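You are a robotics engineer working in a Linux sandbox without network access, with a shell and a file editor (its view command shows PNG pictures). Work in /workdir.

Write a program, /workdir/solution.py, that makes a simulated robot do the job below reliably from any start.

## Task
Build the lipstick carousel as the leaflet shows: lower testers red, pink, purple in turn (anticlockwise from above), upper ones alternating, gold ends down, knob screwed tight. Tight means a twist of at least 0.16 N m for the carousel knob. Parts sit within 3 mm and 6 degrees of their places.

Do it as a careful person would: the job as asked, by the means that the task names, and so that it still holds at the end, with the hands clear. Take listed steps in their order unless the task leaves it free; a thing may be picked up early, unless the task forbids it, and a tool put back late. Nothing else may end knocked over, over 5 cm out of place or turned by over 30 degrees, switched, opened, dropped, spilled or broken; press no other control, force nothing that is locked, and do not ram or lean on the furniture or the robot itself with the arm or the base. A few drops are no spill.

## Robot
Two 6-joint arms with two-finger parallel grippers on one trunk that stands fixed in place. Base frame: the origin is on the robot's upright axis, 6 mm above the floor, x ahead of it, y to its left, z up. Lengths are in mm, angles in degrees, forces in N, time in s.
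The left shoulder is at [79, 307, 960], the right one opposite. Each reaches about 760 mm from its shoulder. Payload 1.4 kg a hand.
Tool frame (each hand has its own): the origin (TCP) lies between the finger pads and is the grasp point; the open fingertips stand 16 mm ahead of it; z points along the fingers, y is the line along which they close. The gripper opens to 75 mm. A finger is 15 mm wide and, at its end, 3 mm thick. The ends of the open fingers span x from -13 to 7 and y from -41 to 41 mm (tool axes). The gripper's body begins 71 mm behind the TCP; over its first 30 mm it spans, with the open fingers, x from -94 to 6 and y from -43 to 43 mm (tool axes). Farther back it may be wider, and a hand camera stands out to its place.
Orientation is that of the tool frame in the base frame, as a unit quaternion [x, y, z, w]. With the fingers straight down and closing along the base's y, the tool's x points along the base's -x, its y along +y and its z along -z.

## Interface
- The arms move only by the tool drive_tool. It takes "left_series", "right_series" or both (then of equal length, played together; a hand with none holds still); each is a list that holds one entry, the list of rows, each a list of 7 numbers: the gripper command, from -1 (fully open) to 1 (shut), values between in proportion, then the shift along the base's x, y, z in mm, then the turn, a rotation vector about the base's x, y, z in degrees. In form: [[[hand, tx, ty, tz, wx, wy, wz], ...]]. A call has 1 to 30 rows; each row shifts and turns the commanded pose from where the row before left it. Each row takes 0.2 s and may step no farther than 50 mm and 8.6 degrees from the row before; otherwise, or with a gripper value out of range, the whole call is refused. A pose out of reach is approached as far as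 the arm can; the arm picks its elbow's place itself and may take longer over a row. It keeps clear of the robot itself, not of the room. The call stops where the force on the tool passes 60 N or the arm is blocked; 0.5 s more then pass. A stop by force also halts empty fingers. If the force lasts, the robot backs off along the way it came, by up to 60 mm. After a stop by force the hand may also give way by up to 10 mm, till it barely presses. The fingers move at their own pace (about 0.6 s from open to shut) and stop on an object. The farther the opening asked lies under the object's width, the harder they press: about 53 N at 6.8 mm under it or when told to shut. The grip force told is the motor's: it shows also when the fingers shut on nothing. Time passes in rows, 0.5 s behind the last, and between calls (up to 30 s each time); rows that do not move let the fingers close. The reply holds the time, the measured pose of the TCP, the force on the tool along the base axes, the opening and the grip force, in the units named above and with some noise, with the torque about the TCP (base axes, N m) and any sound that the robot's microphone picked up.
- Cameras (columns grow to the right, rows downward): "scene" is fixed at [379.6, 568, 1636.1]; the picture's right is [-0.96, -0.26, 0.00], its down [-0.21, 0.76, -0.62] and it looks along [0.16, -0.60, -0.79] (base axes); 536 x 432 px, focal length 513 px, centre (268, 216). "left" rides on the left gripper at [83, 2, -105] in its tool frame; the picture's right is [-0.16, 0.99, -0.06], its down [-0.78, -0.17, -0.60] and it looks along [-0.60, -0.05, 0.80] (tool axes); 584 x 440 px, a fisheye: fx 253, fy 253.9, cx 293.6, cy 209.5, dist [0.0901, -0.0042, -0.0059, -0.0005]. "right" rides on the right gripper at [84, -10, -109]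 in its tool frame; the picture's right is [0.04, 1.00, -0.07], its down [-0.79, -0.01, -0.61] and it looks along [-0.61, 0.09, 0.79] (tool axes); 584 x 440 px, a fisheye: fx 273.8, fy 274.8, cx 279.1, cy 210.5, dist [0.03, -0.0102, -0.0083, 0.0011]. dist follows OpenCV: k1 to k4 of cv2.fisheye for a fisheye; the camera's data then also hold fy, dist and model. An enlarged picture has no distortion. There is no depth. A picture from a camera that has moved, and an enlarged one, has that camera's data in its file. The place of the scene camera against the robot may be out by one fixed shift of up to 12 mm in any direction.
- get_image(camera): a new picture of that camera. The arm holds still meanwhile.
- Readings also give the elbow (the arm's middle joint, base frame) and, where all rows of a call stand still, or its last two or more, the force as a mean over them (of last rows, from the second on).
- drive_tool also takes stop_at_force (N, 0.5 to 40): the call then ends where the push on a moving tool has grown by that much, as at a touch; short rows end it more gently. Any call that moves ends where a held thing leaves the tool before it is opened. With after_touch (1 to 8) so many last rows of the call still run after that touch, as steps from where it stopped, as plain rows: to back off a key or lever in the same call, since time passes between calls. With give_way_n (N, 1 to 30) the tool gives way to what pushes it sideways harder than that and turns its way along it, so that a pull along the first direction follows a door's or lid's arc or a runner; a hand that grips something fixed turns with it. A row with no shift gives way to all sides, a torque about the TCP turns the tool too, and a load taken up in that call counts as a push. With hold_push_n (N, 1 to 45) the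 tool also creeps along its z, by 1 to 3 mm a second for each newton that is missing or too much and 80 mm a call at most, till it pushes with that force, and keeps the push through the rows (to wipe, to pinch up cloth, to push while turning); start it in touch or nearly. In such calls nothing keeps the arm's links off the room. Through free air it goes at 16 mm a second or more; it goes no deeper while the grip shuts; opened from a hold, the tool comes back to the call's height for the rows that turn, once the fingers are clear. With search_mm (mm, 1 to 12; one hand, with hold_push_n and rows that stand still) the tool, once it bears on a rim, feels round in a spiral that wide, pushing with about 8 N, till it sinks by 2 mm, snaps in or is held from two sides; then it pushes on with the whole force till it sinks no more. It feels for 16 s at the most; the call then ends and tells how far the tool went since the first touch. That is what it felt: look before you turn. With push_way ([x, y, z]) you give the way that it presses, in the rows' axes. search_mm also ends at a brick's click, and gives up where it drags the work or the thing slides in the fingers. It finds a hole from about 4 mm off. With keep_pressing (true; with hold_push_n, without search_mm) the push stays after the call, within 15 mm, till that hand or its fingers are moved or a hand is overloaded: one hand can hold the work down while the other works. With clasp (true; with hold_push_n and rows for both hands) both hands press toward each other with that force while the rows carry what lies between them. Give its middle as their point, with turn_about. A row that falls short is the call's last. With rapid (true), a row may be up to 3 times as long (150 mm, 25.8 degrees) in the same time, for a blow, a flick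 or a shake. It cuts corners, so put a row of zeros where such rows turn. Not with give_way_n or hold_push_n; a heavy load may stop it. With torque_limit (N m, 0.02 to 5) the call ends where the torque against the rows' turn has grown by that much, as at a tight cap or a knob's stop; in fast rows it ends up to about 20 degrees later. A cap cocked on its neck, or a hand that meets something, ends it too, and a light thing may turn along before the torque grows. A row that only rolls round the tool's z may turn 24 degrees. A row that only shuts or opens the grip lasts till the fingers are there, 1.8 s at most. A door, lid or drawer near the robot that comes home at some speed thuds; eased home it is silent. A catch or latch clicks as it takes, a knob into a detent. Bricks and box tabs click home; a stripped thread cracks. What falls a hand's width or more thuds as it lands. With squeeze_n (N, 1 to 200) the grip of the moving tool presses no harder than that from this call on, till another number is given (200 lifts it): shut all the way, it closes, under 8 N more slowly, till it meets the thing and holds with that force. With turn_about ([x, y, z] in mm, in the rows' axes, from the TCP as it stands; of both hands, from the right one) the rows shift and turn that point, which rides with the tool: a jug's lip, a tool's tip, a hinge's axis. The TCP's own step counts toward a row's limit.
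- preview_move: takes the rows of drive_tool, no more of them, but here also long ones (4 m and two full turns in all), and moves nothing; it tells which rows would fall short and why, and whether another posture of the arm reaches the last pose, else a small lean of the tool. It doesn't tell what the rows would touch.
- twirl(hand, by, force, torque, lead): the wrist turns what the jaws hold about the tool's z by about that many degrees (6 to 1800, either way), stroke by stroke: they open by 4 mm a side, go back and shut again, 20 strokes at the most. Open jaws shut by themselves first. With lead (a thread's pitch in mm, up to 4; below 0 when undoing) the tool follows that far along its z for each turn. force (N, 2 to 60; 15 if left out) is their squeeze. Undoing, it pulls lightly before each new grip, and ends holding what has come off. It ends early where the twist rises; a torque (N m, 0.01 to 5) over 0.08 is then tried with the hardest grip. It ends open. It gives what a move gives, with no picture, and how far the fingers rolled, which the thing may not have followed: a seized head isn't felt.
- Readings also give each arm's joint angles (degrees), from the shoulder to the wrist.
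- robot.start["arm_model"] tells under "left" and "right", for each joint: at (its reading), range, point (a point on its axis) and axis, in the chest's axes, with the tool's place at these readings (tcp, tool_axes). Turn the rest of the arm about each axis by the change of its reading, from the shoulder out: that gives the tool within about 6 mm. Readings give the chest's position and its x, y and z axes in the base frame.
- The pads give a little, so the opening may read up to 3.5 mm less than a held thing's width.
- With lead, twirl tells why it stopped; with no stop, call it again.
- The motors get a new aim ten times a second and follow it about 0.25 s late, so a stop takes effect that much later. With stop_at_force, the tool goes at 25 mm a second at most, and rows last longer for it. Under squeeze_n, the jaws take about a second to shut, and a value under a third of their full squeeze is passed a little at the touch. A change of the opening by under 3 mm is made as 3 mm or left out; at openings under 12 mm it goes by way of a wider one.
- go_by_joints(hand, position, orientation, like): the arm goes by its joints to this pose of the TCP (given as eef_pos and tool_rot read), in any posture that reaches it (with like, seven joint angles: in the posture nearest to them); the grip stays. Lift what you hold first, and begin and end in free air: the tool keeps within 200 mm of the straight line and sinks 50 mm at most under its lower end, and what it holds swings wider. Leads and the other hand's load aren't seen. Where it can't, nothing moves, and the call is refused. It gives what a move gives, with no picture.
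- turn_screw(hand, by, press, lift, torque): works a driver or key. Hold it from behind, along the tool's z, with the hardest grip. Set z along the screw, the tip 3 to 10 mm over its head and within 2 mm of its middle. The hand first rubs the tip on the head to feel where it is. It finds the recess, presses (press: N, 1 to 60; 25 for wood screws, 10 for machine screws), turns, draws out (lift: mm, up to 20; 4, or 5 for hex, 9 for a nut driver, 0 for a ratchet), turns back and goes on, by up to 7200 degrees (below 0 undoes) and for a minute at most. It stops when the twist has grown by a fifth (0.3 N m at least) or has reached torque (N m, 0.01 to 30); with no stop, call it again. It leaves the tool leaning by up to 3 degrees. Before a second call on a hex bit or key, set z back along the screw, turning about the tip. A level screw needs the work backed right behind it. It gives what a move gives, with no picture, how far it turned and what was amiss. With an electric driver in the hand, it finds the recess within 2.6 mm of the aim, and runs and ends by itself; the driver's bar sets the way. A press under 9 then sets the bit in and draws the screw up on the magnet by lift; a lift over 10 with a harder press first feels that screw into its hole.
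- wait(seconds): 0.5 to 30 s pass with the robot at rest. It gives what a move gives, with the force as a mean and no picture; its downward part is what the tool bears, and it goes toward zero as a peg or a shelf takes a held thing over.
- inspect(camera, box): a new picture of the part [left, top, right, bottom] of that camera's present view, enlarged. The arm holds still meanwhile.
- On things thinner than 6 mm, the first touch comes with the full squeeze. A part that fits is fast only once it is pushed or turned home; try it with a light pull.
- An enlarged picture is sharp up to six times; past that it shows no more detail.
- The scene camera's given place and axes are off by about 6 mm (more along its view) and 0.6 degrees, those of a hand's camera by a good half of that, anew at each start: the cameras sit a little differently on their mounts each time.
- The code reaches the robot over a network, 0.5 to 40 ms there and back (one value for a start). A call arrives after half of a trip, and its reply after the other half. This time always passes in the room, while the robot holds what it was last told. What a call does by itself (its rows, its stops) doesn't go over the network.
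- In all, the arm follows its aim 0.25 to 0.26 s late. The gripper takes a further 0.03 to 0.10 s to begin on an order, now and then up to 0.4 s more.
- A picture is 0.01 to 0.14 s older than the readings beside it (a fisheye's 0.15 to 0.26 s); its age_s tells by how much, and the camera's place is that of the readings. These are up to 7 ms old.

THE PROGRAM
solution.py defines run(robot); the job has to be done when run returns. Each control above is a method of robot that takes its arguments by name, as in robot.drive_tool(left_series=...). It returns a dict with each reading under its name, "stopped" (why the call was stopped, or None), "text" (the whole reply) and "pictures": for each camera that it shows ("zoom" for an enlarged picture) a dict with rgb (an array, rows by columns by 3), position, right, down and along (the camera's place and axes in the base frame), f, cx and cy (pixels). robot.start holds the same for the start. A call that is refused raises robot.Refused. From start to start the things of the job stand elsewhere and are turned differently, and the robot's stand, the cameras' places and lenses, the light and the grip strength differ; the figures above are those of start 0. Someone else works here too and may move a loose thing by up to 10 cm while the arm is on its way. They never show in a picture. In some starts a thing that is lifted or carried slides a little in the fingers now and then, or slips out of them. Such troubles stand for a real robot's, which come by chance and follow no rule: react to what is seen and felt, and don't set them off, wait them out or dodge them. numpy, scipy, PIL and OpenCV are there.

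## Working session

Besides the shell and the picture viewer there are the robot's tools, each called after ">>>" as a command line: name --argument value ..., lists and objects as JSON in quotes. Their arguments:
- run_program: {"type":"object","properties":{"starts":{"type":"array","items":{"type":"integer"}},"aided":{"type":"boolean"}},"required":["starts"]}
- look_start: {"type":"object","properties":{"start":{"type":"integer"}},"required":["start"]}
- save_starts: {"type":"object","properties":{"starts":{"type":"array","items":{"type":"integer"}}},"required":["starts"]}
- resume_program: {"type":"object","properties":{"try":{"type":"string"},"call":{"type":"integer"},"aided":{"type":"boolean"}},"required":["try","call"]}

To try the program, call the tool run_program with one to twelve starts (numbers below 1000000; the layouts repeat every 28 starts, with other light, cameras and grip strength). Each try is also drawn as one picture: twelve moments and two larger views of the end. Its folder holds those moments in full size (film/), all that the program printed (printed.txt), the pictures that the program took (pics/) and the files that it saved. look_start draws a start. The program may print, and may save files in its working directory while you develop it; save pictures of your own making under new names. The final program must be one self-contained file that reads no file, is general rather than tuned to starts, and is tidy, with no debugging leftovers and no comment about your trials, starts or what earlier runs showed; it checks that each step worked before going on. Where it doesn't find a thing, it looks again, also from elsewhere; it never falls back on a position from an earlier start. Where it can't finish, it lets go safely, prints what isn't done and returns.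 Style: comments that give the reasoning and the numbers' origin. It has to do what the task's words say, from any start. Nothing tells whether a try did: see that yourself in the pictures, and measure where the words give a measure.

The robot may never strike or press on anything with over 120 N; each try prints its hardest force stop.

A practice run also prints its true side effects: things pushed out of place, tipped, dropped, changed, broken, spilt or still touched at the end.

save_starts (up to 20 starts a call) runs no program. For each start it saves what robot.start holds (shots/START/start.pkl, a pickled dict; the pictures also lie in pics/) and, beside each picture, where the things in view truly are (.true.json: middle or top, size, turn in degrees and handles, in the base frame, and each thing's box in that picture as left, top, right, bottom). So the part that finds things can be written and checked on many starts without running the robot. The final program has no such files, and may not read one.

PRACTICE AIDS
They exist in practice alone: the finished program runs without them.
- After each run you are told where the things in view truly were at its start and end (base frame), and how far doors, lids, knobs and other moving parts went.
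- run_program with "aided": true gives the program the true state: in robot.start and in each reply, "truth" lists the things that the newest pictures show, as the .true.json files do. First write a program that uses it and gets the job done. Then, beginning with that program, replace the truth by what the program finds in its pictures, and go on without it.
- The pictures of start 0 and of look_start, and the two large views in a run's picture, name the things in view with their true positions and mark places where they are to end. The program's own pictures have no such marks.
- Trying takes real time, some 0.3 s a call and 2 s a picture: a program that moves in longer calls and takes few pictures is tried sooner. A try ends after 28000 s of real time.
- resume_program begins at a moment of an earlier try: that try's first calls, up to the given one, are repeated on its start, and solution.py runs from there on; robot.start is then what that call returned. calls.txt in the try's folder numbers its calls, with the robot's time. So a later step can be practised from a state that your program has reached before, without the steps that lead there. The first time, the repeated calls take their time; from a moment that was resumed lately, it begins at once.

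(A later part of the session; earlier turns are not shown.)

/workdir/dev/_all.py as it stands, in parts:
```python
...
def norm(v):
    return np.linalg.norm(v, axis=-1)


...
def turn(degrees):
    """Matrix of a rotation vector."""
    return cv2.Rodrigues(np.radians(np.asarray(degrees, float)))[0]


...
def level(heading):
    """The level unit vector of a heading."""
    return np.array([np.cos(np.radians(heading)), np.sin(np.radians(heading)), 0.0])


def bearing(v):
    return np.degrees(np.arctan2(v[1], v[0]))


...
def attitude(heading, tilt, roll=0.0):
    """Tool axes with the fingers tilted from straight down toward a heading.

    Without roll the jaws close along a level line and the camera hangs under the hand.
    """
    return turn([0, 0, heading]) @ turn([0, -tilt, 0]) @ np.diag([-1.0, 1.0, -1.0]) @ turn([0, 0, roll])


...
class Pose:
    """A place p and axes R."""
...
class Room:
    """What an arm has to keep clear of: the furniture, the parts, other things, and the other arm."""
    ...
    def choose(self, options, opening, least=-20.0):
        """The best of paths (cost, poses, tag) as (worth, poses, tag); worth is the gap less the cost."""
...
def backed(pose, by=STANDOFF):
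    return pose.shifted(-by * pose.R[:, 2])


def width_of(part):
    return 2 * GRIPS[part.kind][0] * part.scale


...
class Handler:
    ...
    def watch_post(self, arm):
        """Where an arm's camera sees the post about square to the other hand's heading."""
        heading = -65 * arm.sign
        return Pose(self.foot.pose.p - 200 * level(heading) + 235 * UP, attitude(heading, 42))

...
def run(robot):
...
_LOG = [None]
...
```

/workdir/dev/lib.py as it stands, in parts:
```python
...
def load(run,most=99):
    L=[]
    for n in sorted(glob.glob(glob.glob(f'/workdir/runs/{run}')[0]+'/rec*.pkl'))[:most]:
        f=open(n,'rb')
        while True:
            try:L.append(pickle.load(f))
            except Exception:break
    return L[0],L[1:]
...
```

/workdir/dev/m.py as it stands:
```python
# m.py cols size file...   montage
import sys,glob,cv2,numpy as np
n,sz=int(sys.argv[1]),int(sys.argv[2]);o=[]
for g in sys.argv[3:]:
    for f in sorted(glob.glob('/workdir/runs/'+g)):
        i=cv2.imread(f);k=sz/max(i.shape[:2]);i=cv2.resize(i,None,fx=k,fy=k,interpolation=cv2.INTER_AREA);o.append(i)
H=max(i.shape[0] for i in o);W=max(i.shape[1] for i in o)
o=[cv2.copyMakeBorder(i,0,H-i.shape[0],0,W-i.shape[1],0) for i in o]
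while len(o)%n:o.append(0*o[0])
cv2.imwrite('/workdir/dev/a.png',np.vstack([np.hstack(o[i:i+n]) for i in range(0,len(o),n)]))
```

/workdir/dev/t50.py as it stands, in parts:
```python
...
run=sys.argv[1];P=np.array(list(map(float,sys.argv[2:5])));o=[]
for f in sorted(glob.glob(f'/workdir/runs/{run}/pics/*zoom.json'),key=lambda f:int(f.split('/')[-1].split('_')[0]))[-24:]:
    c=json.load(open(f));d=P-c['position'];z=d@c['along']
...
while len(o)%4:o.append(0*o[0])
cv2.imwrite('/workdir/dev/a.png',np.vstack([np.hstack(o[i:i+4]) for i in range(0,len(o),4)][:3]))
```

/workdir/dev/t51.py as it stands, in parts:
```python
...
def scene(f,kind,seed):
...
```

```bash
cd /workdir/dev && sed -i 's/import lib;lib._LOG\[0\]=False/import _all;_all._LOG[0]=False/' t51.py && time timeout 560 python t51.py 48 knob tester spacer drum
```

```text
knob Counter({'waist': 33, 'head': 8, 'none': 7}) time 2.485792398452759
   035_start116/ck_648.pkl 3 [561. -67. 760.] 34 [ 63. -60.] 0.8
   035_start118/ck_553.pkl 5 [547. -43. 763.] 19 [  9. -86.] 7.1
   036_start124/ck_699.pkl 27 [647. -58. 747.] -25 [133.  -7.] 40.5
   036_start125/ck_672.pkl 28 [ 547. -120.  756.] 18 [ 46. -66.] 3.8
   035_start113/ck_564.pkl 30 [800. -57. 765.] -78 [ 278. -119.] 164.4
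   035_start115/ck_540.pkl 32 [ 864. -209.  758.] -113 [ 289. -213.] 239.1
   036_start120/ck_538.pkl 38 [ 727. -114.  757.] -59 [206. -78.] 101.0
tester Counter({'waist': 28, 'head': 11, 'none': 9}) time 2.1064226627349854
   035_start112/ck_271.pkl 0 [ 539. -115.  744.] -2 [  7. -79.] 0.9
   036_start123/ck_263.pkl 12 [480. -69. 745.] -23 [-27. -67.] 0.4
   036_start124/ck_513.pkl 13 [ 626. -186.  741.] -144 [ 113. -134.] 0.6
   035_start112/ck_191.pkl 16 [ 530. -117.  744.] -16 [ -1. -81.] 0.8
   036_start127/ck_161.pkl 31 [527. -50. 756.] -147 [ 29. -81.] 0.6
   035_start112/ck_104.pkl 32 [ 501. -108.  744.] -10 [-33. -73.] 0.4
   035_start114/ck_94.pkl 34 [722.  19. 756.] -76 [220.  -3.] 63.4
   035_start117/ck_158.pkl 37 [ 508. -135.  745.] -55 [-66. -47.] 0.7
   036_start112/ck_221.pkl 40 [477. -93. 744.] -28 [-56. -59.] 0.6
spacer Counter({'waist': 29, 'head': 15, 'none': 4}) time 1.9272174835205078
   036_start121/ck_407.pkl 10 [542.  70. 748.] -175 [-28.  78.] 0.4
   036_start125/ck_402.pkl 14 [459.  10. 752.] -129 [-38.  67.] 0.0
   035_start115/ck_300.pkl 19 [544. 226. 754.] 112 [-30. 223.] 0.5
   036_start121/ck_407.pkl 42 [576.  75. 748.] 162 [ 5. 83.] 0.9
drum Counter({'waist': 33, 'head': 10, 'none': 5}) time 2.57314133644104
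   035_start117/ck_525.pkl 4 [707. -38. 758.] -6 [133.  50.] 31.4
   036_start123/ck_526.pkl 11 [621.  28. 756.] 53 [113.  32.] 17.6
   035_start117/ck_525.pkl 19 [ 676. -106.  758.] 112 [102. -19.] 0.8
   035_start117/ck_525.pkl 34 [668. -43. 758.] 174 [94. 45.] 0.7
   036_start127/ck_547.pkl 44 [580. -20. 769.] 58 [ 82. -50.] 4.9
real	1m27.982s
user	2m39.361s
sys	0m0.700s
```

```bash
cd /workdir/dev && cat > t52.py <<'E'
from t51 import *
import _all;_all._LOG[0]=False
C="""knob 035_start116/ck_648.pkl 3;knob 035_start118/ck_553.pkl 5;knob 036_start124/ck_699.pkl 27;knob 036_start125/ck_672.pkl 28;knob 035_start113/ck_564.pkl 30;knob 036_start120/ck_538.pkl 38;tester 035_start112/ck_271.pkl 0;tester 036_start123/ck_263.pkl 12;tester 036_start124/ck_513.pkl 13;tester 035_start112/ck_191.pkl 16;tester 036_start127/ck_161.pkl 31;tester 035_start112/ck_104.pkl 32;tester 035_start114/ck_94.pkl 34;tester 035_start117/ck_158.pkl 37;tester 036_start112/ck_221.pkl 40;spacer 036_start121/ck_407.pkl 10;spacer 036_start125/ck_402.pkl 14;spacer 035_start115/ck_300.pkl 19;spacer 036_start121/ck_407.pkl 42;drum 035_start117/ck_525.pkl 4;drum 036_start123/ck_526.pkl 11;drum 035_start117/ck_525.pkl 19;drum 035_start117/ck_525.pkl 34;drum 036_start127/ck_547.pkl 44"""
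def trial(b,part,ends=(0,180),tilts=range(-20,51,10),alongs=(0,),slack=14,width=None,rolls=(0,-12,12,-24,24,-34,34),deep=12.5):
    best=-20
    for arm in b.bench.arms:
        o=[]
        for end,roll,tilt,al in itertools.product(ends,rolls,tilts,alongs):
            h=bearing(part.axis)+end
            axes=turn(roll*level(h))@attitude(h,tilt);g=Pose(part.middle+al*(part.height/2-8)*part.axis-axes@[0.5,0,deep],axes)
            o.append((0,[g,backed(g)],None))
        w,p,_=Room(b.bench,arm,rival=b.watch_post(arm.other)).choose(o,(width or width_of(part))+slack,best)
        if p: best=w
    return '%4.1f'%best if best>-20 else '  - '
def one(c):
    k,f,s=c.split();b,part,g=scene('/workdir/runs/'+f,k,int(s));T=range(-50,71,15)
    return c.ljust(38)+' '.join([trial(b,part,tilts=T),trial(b,part,tilts=T,alongs=(-1,1)) if k!='knob' else '    ',trial(b,part,tilts=T,slack=7),trial(b,part,tilts=T,ends=(-15,15,165,195)),
       trial(b,part,tilts=T,ends=(90,270),width=part.height,rolls=(0,-12,12)) if k!='tester' else '    ',trial(b,part,tilts=T,slack=7,alongs=(-1,0,1) if k!='knob' else (0,))])
print(' '*38+'tilt alng slck skew ends s+al')
with mp.Pool() as p: print('\n'.join(p.map(one,C.split(';'))))
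E
time timeout 570 python t52.py
```

```text
                                      tilt alng slck skew ends s+al
knob 035_start116/ck_648.pkl 3          -         -    -    -    - 
knob 035_start118/ck_553.pkl 5          -        3.1   -   5.9  3.1
knob 036_start124/ck_699.pkl 27         -         -    -   5.7   - 
knob 036_start125/ck_672.pkl 28         -         -    -   5.9   - 
knob 035_start113/ck_564.pkl 30         -         -    -    -    - 
knob 036_start120/ck_538.pkl 38         -         -    -   5.1   - 
tester 035_start112/ck_271.pkl 0        -   1.3   -    -        2.7
tester 036_start123/ck_263.pkl 12       -    -    -    -        2.2
tester 036_start124/ck_513.pkl 13       -    -    -    -        0.7
tester 035_start112/ck_191.pkl 16       -   3.5  1.5   -        3.5
tester 036_start127/ck_161.pkl 31       -    -    -   0.9        - 
tester 035_start112/ck_104.pkl 32       -   0.9   -    -        1.8
tester 035_start114/ck_94.pkl 34        -    -    -    -        1.9
tester 035_start117/ck_158.pkl 37       -   1.5   -    -        3.4
tester 036_start112/ck_221.pkl 40       -   4.7  2.3   -        3.6
spacer 036_start121/ck_407.pkl 10       -   2.0  1.7   -   5.0  3.5
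spacer 036_start125/ck_402.pkl 14       -   2.5  1.5  0.5  5.5  3.5
spacer 035_start115/ck_300.pkl 19       -    -    -    -   6.0  1.3
spacer 036_start121/ck_407.pkl 42       -   1.3  0.7   -   5.6  3.5
drum 035_start117/ck_525.pkl 4          -    -    -    -    -    - 
drum 036_start123/ck_526.pkl 11        1.0  1.0  1.0  3.7  3.7  2.5
drum 035_start117/ck_525.pkl 19         -    -    -    -    -    - 
drum 035_start117/ck_525.pkl 34         -    -    -    -    -    - 
drum 036_start127/ck_547.pkl 44         -    -    -   2.9   -    - 
real	0m35.171s
user	1m1.503s
sys	0m0.268s
```

```bash
cd /workdir/dev && cat > t53.py <<'E'
from lib import *
for d in sorted(glob.glob('/workdir/runs/'+sys.argv[1])):
    st,L=load(d[14:]);last=st;o=[]
    for n,(name,k,r) in enumerate(L):
        if name!='drive_tool': continue
        s='left' if 'left_series' in k else 'right';rows=np.array(k[s+'_series'][0])
        if rows[0,0]>0.99 and last[s+'_opening']>10 and last[s+'_grasp_force']>5:
            P=np.array(last[s+'_eef_pos'])+np.cumsum(rows[:,1:4],0)
            if norm(P[-1,:2]-P[0,:2])>40: o.append('%s%d:x%d/%d v%d h%d'%(s[0],last[s+'_opening'],P[:,0].min(),min(P[0,0],P[-1,0])-P[:,0].min(),5*norm(rows[:,1:3]).max(),P[:,2].max()-max(P[0,2],P[-1,2])))
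        last=r
    print(d[14:],' | '.join(o))
E
timeout 500 python t53.py '036*'; grep -n -A14 "^def resting" ../src/30_vision.py; grep -n -A8 "^def spin_of" ../src/30_vision.py;  grep -n -A28 "^def measure" ../src/30_vision.py; grep -n -A45 "^class Find" ../src/30_vision.py
```

```text
036_start112 l33:x520/0 v140 h46 | l28:x442/14 v139 h6 | r18:x407/1 v146 h74 | r18:x443/1 v152 h76 | r18:x320/100 v168 h12 | r18:x398/78 v115 h46 | r18:x439/0 v127 h21 | r18:x466/1 v132 h75 | l21:x446/1 v139 h6 | r32:x531/0 v104 h0 | l27:x454/76 v139 h6 | r18:x422/0 v140 h5 | r18:x396/0 v140 h5 | r18:x457/1 v153 h0 | r18:x426/49 v140 h5 | r43:x538/5 v121 h48 | r29:x535/4 v114 h48 | r29:x461/0 v90 h0 | r29:x536/0 v116 h0 | r29:x461/0 v90 h0 | r29:x538/0 v117 h0 | r29:x461/0 v89 h0 | r29:x537/0 v116 h0 | r29:x462/0 v89 h0 | r29:x538/0 v130 h0 | r29:x461/0 v89 h0 | r29:x539/0 v119 h0
036_start120 l32:x510/0 v149 h46 | l26:x436/72 v139 h6 | r17:x429/1 v139 h76 | r17:x387/71 v139 h2 | r17:x453/0 v138 h21 | r17:x480/0 v122 h20 | r17:x390/72 v182 h76 | r17:x462/0 v161 h101 | l20:x437/72 v139 h6 | r32:x517/0 v144 h0 | l26:x435/34 v138 h6 | r17:x411/33 v139 h5 | r17:x400/16 v139 h5 | r17:x472/1 v152 h0 | r18:x399/77 v139 h5 | r41:x512/0 v120 h46 | r28:x515/0 v130 h0 | r28:x445/0 v85 h0 | r28:x509/0 v111 h0 | r28:x444/0 v85 h0 | r28:x510/0 v110 h0 | r28:x444/0 v85 h0 | r28:x510/0 v110 h0 | r28:x443/0 v85 h0 | r28:x508/0 v110 h0 | r28:x443/0 v85 h0 | r28:x508/0 v112 h0 | r28:x444/0 v85 h0 | r28:x515/0 v113 h0
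036_start121 l33:x553/1 v96 h43 | l28:x473/79 v149 h5 | r18:x463/1 v149 h73 | r18:x438/19 v139 h1 | r18:x434/23 v139 h1 | r18:x505/1 v133 h20 | r18:x517/1 v139 h73 | r18:x509/1 v160 h72 | l21:x474/79 v146 h5 | l34:x558/0 v148 h46 | l27:x477/32 v140 h5 | r18:x449/12 v139 h5 | r18:x465/1 v164 h0 | r19:x444/68 v140 h5 | r18:x448/60 v139 h6 | r44:x517/48 v145 h0 | r30:x560/3 v116 h36 | r30:x488/0 v93 h0 | r30:x558/0 v120 h0 | r30:x487/0 v93 h0 | r30:x557/0 v119 h0 | r30:x487/0 v93 h0 | r30:x558/0 v119 h0 | r29:x489/0 v92 h0 | r29:x558/0 v138 h0 | r29:x486/0 v93 h0 | r29:x562/0 v122 h0
036_start122 l31:x512/0 v142 h0 | l27:x428/0 v139 h6 | r18:x431/1 v149 h75 | r18:x393/72 v158 h75 | r18:x454/1 v127 h74 | r18:x479/0 v118 h21 | r18:x398/65 v143 h5 | r18:x395/71 v140 h104 | l21:x432/67 v139 h6 | l31:x508/0 v137 h46 | l27:x430/78 v138 h3 | l27:x431/79 v139 h3 | r18:x403/40 v139 h5 | r18:x405/14 v148 h5 | r18:x407/67 v146 h5 | r18:x405/72 v139 h5 | r43:x519/0 v122 h0 | r29:x517/0 v127 h46 | r28:x441/0 v91 h0 | r28:x515/0 v116 h0 | r28:x443/0 v92 h0 | r28:x513/0 v130 h0 | r28:x443/0 v90 h0 | r28:x516/0 v122 h0
036_start123 l30:x424/76 v154 h6 | l25:x420/34 v139 h6 | r16:x430/1 v151 h79 | r16:x429/1 v120 h23 | r17:x431/0 v143 h0 | r17:x467/0 v126 h23 | r16:x452/0 v182 h80 | r16:x377/76 v151 h47 | l20:x417/0 v139 h6 | l31:x498/0 v134 h0 | l25:x496/0 v141 h46 | r16:x393/36 v139 h5 | r17:x389/36 v142 h5 | r16:x378/83 v152 h0 | r16:x389/74 v140 h5 | r40:x503/0 v125 h0 | r27:x426/75 v139 h6 | r27:x435/69 v139 h2 | r27:x426/75 v139 h6 | r27:x430/0 v87 h0 | r27:x497/0 v116 h0 | r27:x430/0 v87 h0 | r27:x498/0 v116 h0 | r27:x428/0 v87 h0 | r27:x496/0 v123 h0 | r27:x429/0 v87 h0 | r27:x499/0 v116 h0
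036_start124 l35:x435/75 v154 h3 | l29:x435/50 v139 h6 | l29:x431/43 v139 h5 | r19:x454/1 v146 h75 | r19:x382/76 v150 h69 | r19:x383/73 v142 h15 | r19:x439/26 v115 h67 | r19:x389/76 v139 h3 | r19:x383/77 v142 h69 | l22:x434/74 v142 h6 | l34:x438/75 v139 h3 | l28:x499/3 v139 h44 | r19:x386/73 v139 h5 | r19:x390/59 v139 h5 | r18:x391/76 v139 h5 | r19:x390/80 v139 h3 | r45:x512/0 v96 h46 | r31:x512/0 v116 h46 | r30:x435/0 v85 h0 | r30:x508/0 v111 h0 | r30:x436/0 v85 h0 | r30:x509/0 v111 h0 | r30:x439/0 v83 h0 | r30:x510/0 v111 h0 | r30:x436/0 v85 h0 | r30:x508/0 v111 h0 | r30:x437/0 v85 h0 | r30:x510/0 v112 h0 | r30:x435/0 v85 h0 | r30:x510/0 v117 h0 | r30:x436/0 v85 h0 | r30:x511/0 v113 h0
036_start125 l30:x484/0 v162 h54 | l25:x482/0 v124 h52 | r17:x365/82 v152 h2 | r16:x351/79 v139 h4 | r16:x361/81 v141 h4 | r16:x431/12 v132 h23 | r16:x446/0 v172 h82 | r16:x356/80 v158 h48 | l19:x414/57 v140 h6 | l31:x487/0 v143 h0 | l25:x414/60 v138 h6 | r17:x441/1 v140 h53 | r16:x371/77 v146 h5 | r17:x366/80 v149 h4 | r17:x453/0 v148 h0 | r40:x477/0 v144 h3 | r27:x482/2 v121 h53 | r26:x423/0 v81 h0 | r26:x477/0 v101 h0 | r26:x426/0 v81 h0 | r26:x479/0 v103 h0 | r26:x427/0 v80 h0 | r26:x477/0 v103 h0 | r26:x423/0 v82 h0 | r26:x479/0 v120 h0 | r26:x422/0 v82 h0 | r26:x486/0 v108 h0
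036_start127 l33:x412/79 v159 h3 | l27:x406/43 v139 h4 | r18:x433/1 v148 h74 | r18:x373/69 v141 h74 | r18:x375/71 v139 h3 | r18:x456/0 v125 h24 | r18:x376/69 v139 h3 | r18:x441/0 v144 h101 | l21:x411/73 v140 h5 | l32:x487/0 v167 h4 | l27:x488/1 v139 h46 | r18:x385/54 v139 h5 | r18:x382/35 v139 h5 | r18:x384/68 v139 h5 | r18:x383/70 v139 h5 | r43:x492/3 v103 h48 | r29:x493/0 v109 h46 | r29:x426/0 v86 h0 | r29:x493/0 v111 h0 | r29:x427/0 v86 h0 | r29:x493/0 v112 h0 | r29:x427/0 v87 h0 | r29:x494/0 v111 h0 | r29:x427/0 v86 h0 | r29:x492/0 v111 h0 | r29:x428/0 v86 h0 | r29:x493/0 v129 h0 | r29:x427/0 v87 h0 | r29:x495/0 v118 h0
264:def resting(part, doubt):
265-    """A belief about a loose part; the testers have some play in their rack, and what has fallen may lie askew."""
266-    if part.fallen:
267-        return Belief(part.pose, 1.5 * doubt, doubt, 2.5 * doubt, spin_of(part, 2 * doubt), part.badge)
268-    upright = Pose(part.pose.p, turn(turn_onto(part.axis, UP)) @ part.pose.R)
269-    return Belief(upright, 2 * doubt, min(0.5 * doubt, 0.8), 1.5 / doubt if part.colour else 0.2,
270-                  spin_of(part, 1.5 * doubt))
271-
272-
273-def adjust(sightings, beliefs, slack=1.5, fixed=()):
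274-    """Least squares for the poses of the parts and cameras; gives the parts' joint covariance."""
275-    views = list({id(s.view): s.view for s in sightings}.values())
276-    things = [*beliefs, *views]
277-    spans = {id(thing): slice(6 * i, 6 * i + 6) for i, thing in enumerate(things)}
278-    for _ in range(2):
365:def measure(views, beliefs, others):
366-    """Finds parts in each view, then fits all at once, so that their poses agree as seen from the first camera.
367-
368-    Gives, for each part, a twin at its pose.
369-    """
370-    twins, sightings = {}, []
371-    for part, belief in beliefs.items():
372-        finds = [seek(view, part, belief, others) for view in views]
373-        best = max(finds, key=lambda find: find.score)
374-        for view, find in zip(views, finds):
375-            if find.score < min(SURE, best.score):      # the better view gives a hint to the other
376-                find = max(find, Find([view], part, belief.about(best.part.pose), others), key=lambda find: find.score)
377-            note('   find', part, find.edges, find.fit, find.paints, find.score)  #D
378-            if find.score > LIKELY:
379-                find.sightings[0].part = best.part
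380-                sightings += find.sightings
381-        if best.score < FAIR:
382-            show('lost %s' % part, views, [s for f in finds for s in f.sightings])  #D
383-            raise Lost(part)
384-        twins[part] = best.part
385-    for slack in (200, 20, 4, 2.5, 1.5):
386-        for sighting in sightings if slack < 3 else ():
387-            sighting.trace()
388-            sighting.match(slack + 0.5)
389-        adjust(sightings, {twin: beliefs[part] for part, twin in twins.items()}, slack, fixed=views[:1])
390-    show(' '.join(map(str, beliefs)), views, sightings)  #D
391-    note('   meas', [(str(p), t.pose.minus(beliefs[p].pose)) for p, t in twins.items()], [s.share() for s in sightings], views[-1].pose.minus(views[-1].expected))  #D
392-    measure.shares = [s.share() for s in sightings]  #D
393-    return twins
300:class Find:
301-    """A part, sought in one or more views within about 2.5 standard deviations of a belief.
302-
303-    Random poses are rated and the best ones refined; the outline is then drawn onto the edges.
304-    self.part is a twin of the part at the pose found; edges, paints and fit rate it from 0 to 1.
305-    """
306-
307-    def __init__(self, views, part, belief, others=()):
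308-        self.original, self.part = part, part.at(belief.pose)
309-        others = [other for other in others if other is not part]
310-        for view in views:
311-            view.pose = view.expected
312-        self.sightings = [s for s in (Sighting(view, self.part, others) for view in views) if len(s.points) >= 10]
313-        self.edges = self.paints = self.fit = 0.0
314-        if not self.sightings:
315-            return
316-        # The first camera's own doubt is taken as more doubt about the part, so that this view stays put.
317-        belief = belief.widened(views[0].spread[:3])
318-        self.part.pose = self.best_pose(belief)
319-        for reach, slack in ((4, 4.0), (3, 2.5), (2, 1.5)):
320-            for sighting in self.sightings:
321-                sighting.trace()
322-                sighting.match(reach)
323-            adjust(self.sightings, {self.part: belief}, slack, fixed=views[:1])
324-        self.edges, self.paints = self.scorer(200)(np.zeros((1, 6)))[:, 0]
325-        self.fit = self.mean([sighting.share() for sighting in self.sightings])
326-        for view in views:
327-            view.pose = view.expected
328-
329-    def mean(self, ratings):
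330-        return np.average(ratings, axis=0, weights=[len(sighting.points) + 0.01 for sighting in self.sightings])
331-
332-    def scorer(self, most):
333-        scorers = [sighting.scorer(most) for sighting in self.sightings]
334-        return lambda steps: self.mean([rate(steps) for rate in scorers])
335-
336-    def best_pose(self, belief):
337-        rate, dice = self.scorer(40 + 60 // len(self.sightings)), np.random.default_rng(0)
338-        draws = np.vstack([np.zeros(6), dice.normal(size=(1200, 6)) * dice.uniform(0.3, 1.3, (1200, 1))])
339-        for width, keep in ((0.35, 24), (0.18, 12), (0.08, 6), (0.03, 3), (0.0, 1)):
340-            edges, paints = rate(draws @ belief.steps.T)
341-            best = draws[np.argsort(0.006 * np.sum(draws ** 2, axis=1) - edges - 0.4 * paints)[:keep]]
342-            draws = np.vstack([best, np.repeat(best, 25, axis=0) + width * dice.normal(size=(25 * keep, 6))])
343-        return belief.pose.plus(belief.steps @ best[0])
344-
345-    @property
```

```bash
cd /workdir && a=$(ls runs/038_start136/pics | grep zoom.png | sort -n | tail -12 | head -3 | sed 's#^#038_start136/pics/#'); b=$(ls runs/038_start137/pics | grep zoom.png | sort -n | tail -12 | head -3 | sed 's#^#038_start137/pics/#'); python dev/m.py 3 380 $a $b; cp dev/a.png dev/b.png; python dev/m.py 4 300 '038_start136/film/0[4-9]*' '038_start136/film/1*'
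```

```text
(no output)
```

View /workdir/dev/b.png

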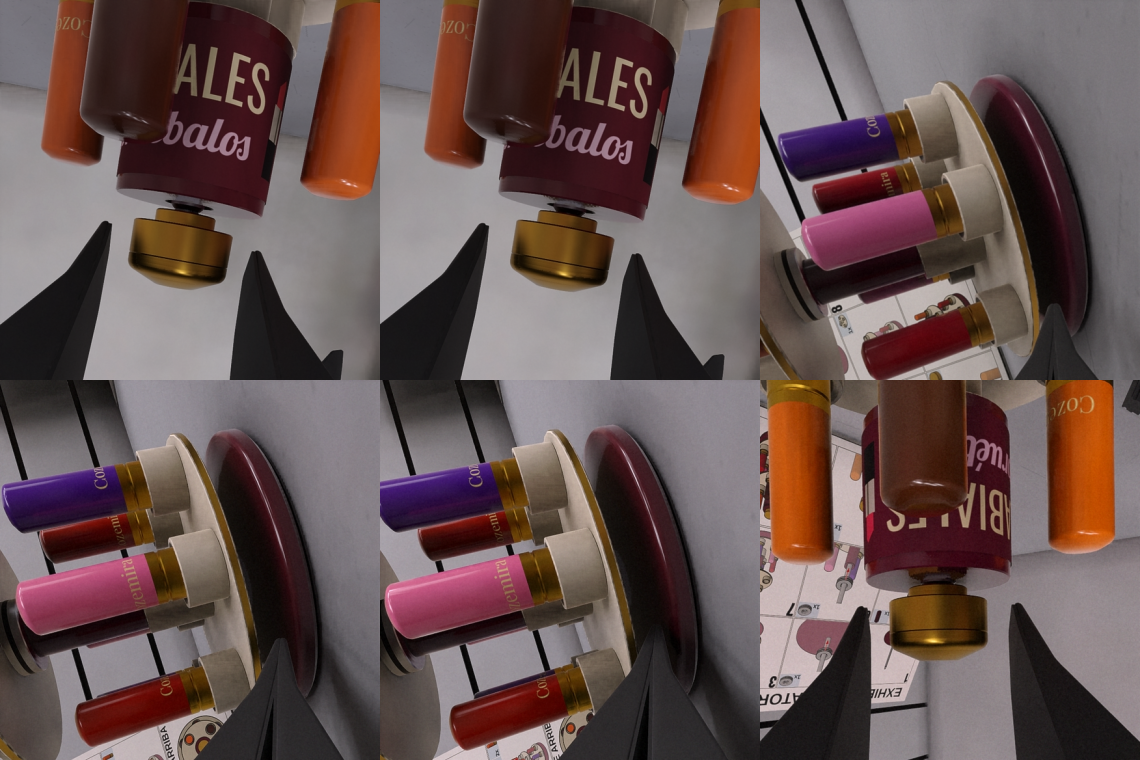

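```bash
cd /workdir && cat > dev/drums.py <<'E'
# drums.py glob...: the last close picture of the drum of each run, turned upright
import sys,glob,json,cv2,numpy as np
o=[]
for g in sys.argv[1:]:
  for d in sorted(glob.glob('/workdir/runs/'+g)):
    for f in sorted(glob.glob(d+'/pics/*zoom.json'),key=lambda f:-int(f.split('/')[-1].split('_')[0])):
        c=json.load(open(f))
        if abs(c['right'][2])<0.3 and c['down'][2]>0.9 and c['f']>300: break
    im=np.ascontiguousarray(cv2.resize(cv2.imread(f[:-4]+'png'),(240,240),interpolation=cv2.INTER_AREA)[::-1,::-1])
    cv2.putText(im,d.split('start')[1],(3,20),0,0.7,(0,255,255),2);o.append(im)
while len(o)%4:o.append(0*o[0])
cv2.imwrite('/workdir/dev/a.png',np.vstack([np.hstack(o[i:i+4]) for i in range(0,len(o),4)]))
E
python dev/drums.py '03[78]_*'; grep -h "TRUTH \(spacer\|drum\|ring\|knob\)" runs/0*/log.txt | awk '{for(i=1;i<=NF;i++) if($i=="tilt" && $(i+1)>100) print $3,$(i+1)}' | sort | uniq -c | sort -rn | head -20; grep -l "DROP" runs/*/log.txt; grep -H "DROP \(spacer\|drum\|knob\)\| again \(spacer\|drum\|knob\)" runs/*/log.txt | cut -c1-140
```

```text
runs/027_start69/log.txt
runs/027_start70/log.txt
runs/027_start75/log.txt
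runs/027_start78/log.txt
runs/027_start80/log.txt
runs/027_start81/log.txt
runs/027_start82/log.txt
runs/027_start83/log.txt
runs/024_start61/log.txt:569: again knob 0.72 [771.19 -297.99 735.45]
runs/024_start72/log.txt:137: again drum 0.85 [635.40 -210.68 730.43]
runs/026_start79/log.txt:570: again drum 0.78 [692.33 -39.86 736.76]
runs/027_start70/log.txt:366: DROP spacer 22.52
runs/027_start70/log.txt:414: again spacer ([643.61 353.62 763.15] [-0.00 0.00 1.00] None)
runs/027_start70/log.txt:876: DROP drum 22.05
runs/027_start70/log.txt:924: again drum ([643.29 -80.13 760.62] [0.00 0.00 1.00] None)
runs/027_start70/log.txt:966: DROP knob 51.76
runs/027_start70/log.txt:1014: again knob ([686.77 -257.43 750.65] [0.00 0.00 1.00] None)
runs/027_start75/log.txt:886: DROP drum 41.10
runs/027_start75/log.txt:934: again drum ([700.36 -44.25 764.20] [0.42 -0.86 0.28] None)
runs/027_start78/log.txt:585: DROP spacer 34.12
runs/027_start78/log.txt:675: again spacer ([495.61 360.97 741.24] [0.83 -0.55 0.02] None)
runs/027_start80/log.txt:1008: DROP drum 63.38
runs/027_start80/log.txt:1056: again drum ([526.59 404.81 756.31] [0.00 0.00 1.00] None)
runs/027_start81/log.txt:905: DROP knob 49.07
runs/027_start81/log.txt:953: again knob ([605.35 -328.49 750.92] [-0.98 0.15 0.08] None)
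runs/027_start83/log.txt:518: DROP spacer 20.55
runs/027_start83/log.txt:566: again spacer ([454.26 280.53 732.80] [-0.91 0.41 -0.12] None)
runs/028_start108/log.txt:132: again knob ([761.56 -166.96 744.48] [-0.00 0.00 1.00] None)
runs/028_start108/log.txt:189: again knob ([738.49 -197.14 744.31] [-0.00 0.00 1.00] None)
```

View /workdir/dev/a.png

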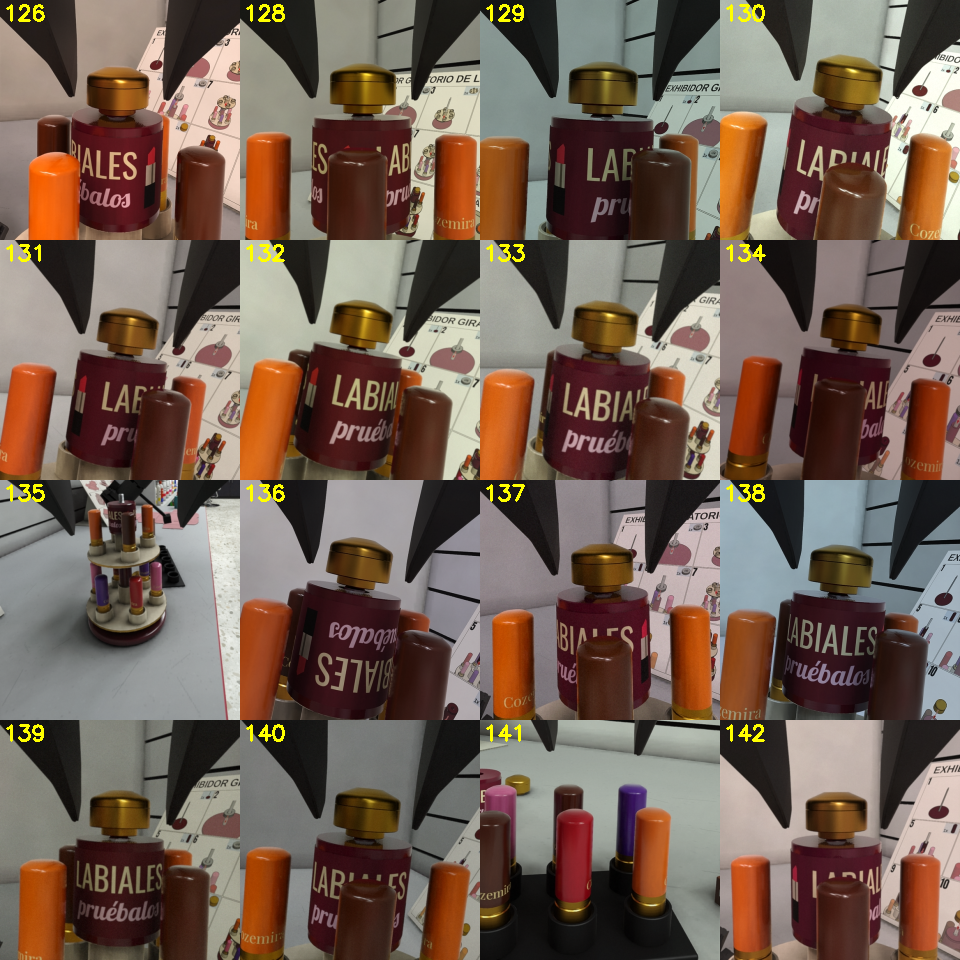

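```bash
cd /workdir && ls runs/038_start136/pics | grep -E "(left|right).png" | sort -n | tr '\n' ' '; python - <<'E'
import glob,subprocess
f=sorted(glob.glob('/workdir/runs/038_start136/pics/*.png'),key=lambda f:int(f.split('/')[-1].split('_')[0]))
i=max(k for k,x in enumerate(f) if 'zoom' not in x)
subprocess.run(['python','dev/m.py','7','170']+[x[14:] for x in f[i+1:i+43]])
E
cp dev/a.png dev/b.png; ls runs/027_start78 | grep spacer | tr '\n' ' '; python dev/m.py 5 240 '027_start78/d_06[7-9]*spacer*' '036_start123/d_03*_spacer*'; grep "TRUTH spacer" runs/027_start78/log.txt runs/027_start83/log.txt | cut -c1-110 | tail -30 | awk 'NR%3==0'
```

```text
000_left.png 000_right.png 003_right.png 027_right.png 028_left.png 052_left.png 414_right.png 436_right.png 437_left.png 458_left.png 643_right.png 664_right.png 665_left.png 686_left.png 801_right.png 822_right.png 823_left.png 844_left.png d_0578_0_spacer.jpg d_0580_0_spacer.jpg d_0679_0_spacer.jpg d_0681_0_spacer.jpg d_0683_0_spacer.jpg d_0685_0_spacer.jpg d_0687_0_spacer.jpg d_0689_0_spacer.jpg d_0691_0_spacer.jpg d_0693_0_spacer.jpg d_0695_0_spacer.jpg d_0747_0_spacer.jpg d_0749_0_spacer.jpg d_0751_0_spacer.jpg d_0753_0_spacer.jpg d_0755_0_spacer.jpg d_0757_0_spacer.jpg d_0759_0_spacer.jpg d_0761_0_spacer.jpg d_0763_0_spacer.jpg d_0815_0_spacer.jpg d_0817_0_spacer.jpg d_0819_0_spacer.jpg d_0821_0_spacer.jpg d_0823_0_spacer.jpg d_0825_0_spacer.jpg d_0827_0_spacer.jpg d_0829_0_spacer.jpg d_0831_0_spacer.jpg d_0883_0_spacer.jpg d_0885_0_spacer.jpg d_0887_0_spacer.jpg d_0889_0_spacer.jpg d_0891_0_spacer.jpg d_0893_0_spacer.jpg d_0895_0_spacer.jpg d_0897_0_spacer.jpg d_0899_0_spacer.jpg d_0951_0_spacer.jpg d_0953_0_spacer.jpg d_0955_0_spacer.jpg d_0957_0_spacer.jpg d_0959_0_spacer.jpg d_0961_0_spacer.jpg d_0963_0_spacer.jpg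 d_0965_0_spacer.jpg d_0967_0_spacer.jpg d_1019_0_spacer.jpg d_1021_0_spacer.jpg d_1023_0_spacer.jpg d_1025_0_spacer.jpg d_1027_0_spacer.jpg d_1029_0_spacer.jpg d_1031_0_spacer.jpg d_1033_0_spacer.jpg d_1035_0_spacer.jpg d_1087_0_spacer.jpg d_1089_0_spacer.jpg d_1091_0_spacer.jpg d_1093_0_spacer.jpg d_1095_0_spacer.jpg d_1097_0_spacer.jpg d_1099_0_spacer.jpg d_1101_0_spacer.jpg d_1103_0_spacer.jpg runs/027_start78/log.txt:1027:      TRUTH spacer (496.00 368.00 741.00) tilt 90 yaw -122.00 est-true [-1.20 2.
runs/027_start78/log.txt:1033:      TRUTH spacer (496.00 368.00 741.00) tilt 90 yaw -122.00 est-true [-1.50 2.
runs/027_start78/log.txt:1089:      TRUTH spacer (497.00 369.00 741.00) tilt 90 yaw -119.00 est-true [-1.92 1.
runs/027_start78/log.txt:1095:      TRUTH spacer (497.00 369.00 741.00) tilt 90 yaw -119.00 est-true [-3.01 3.
runs/027_start78/log.txt:1101:      TRUTH spacer (497.00 369.00 741.00) tilt 90 yaw -119.00 est-true [-3.84 3.
runs/027_start83/log.txt:511:      TRUTH spacer (461.00 275.00 754.00) tilt 0 yaw -120.00 est-true [0.66 -0.44
runs/027_start83/log.txt:570:      TRUTH spacer (452.00 280.00 741.00) tilt 90 yaw -119.00 est-true [2.81 -1.3
runs/027_start83/log.txt:585:      TRUTH spacer (561.00 284.00 741.00) tilt 90 yaw -172.00 est-true [-0.54 0.3
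runs/027_start83/log.txt:596:      TRUTH spacer (566.00 -23.00 959.00) tilt 0 yaw 81.00 est-true [1.22 0.33 -0
runs/027_start83/log.txt:608:      TRUTH spacer (565.00 -24.00 813.00) tilt 0 yaw 84.00 est-true [2.43 -0.28 -
```

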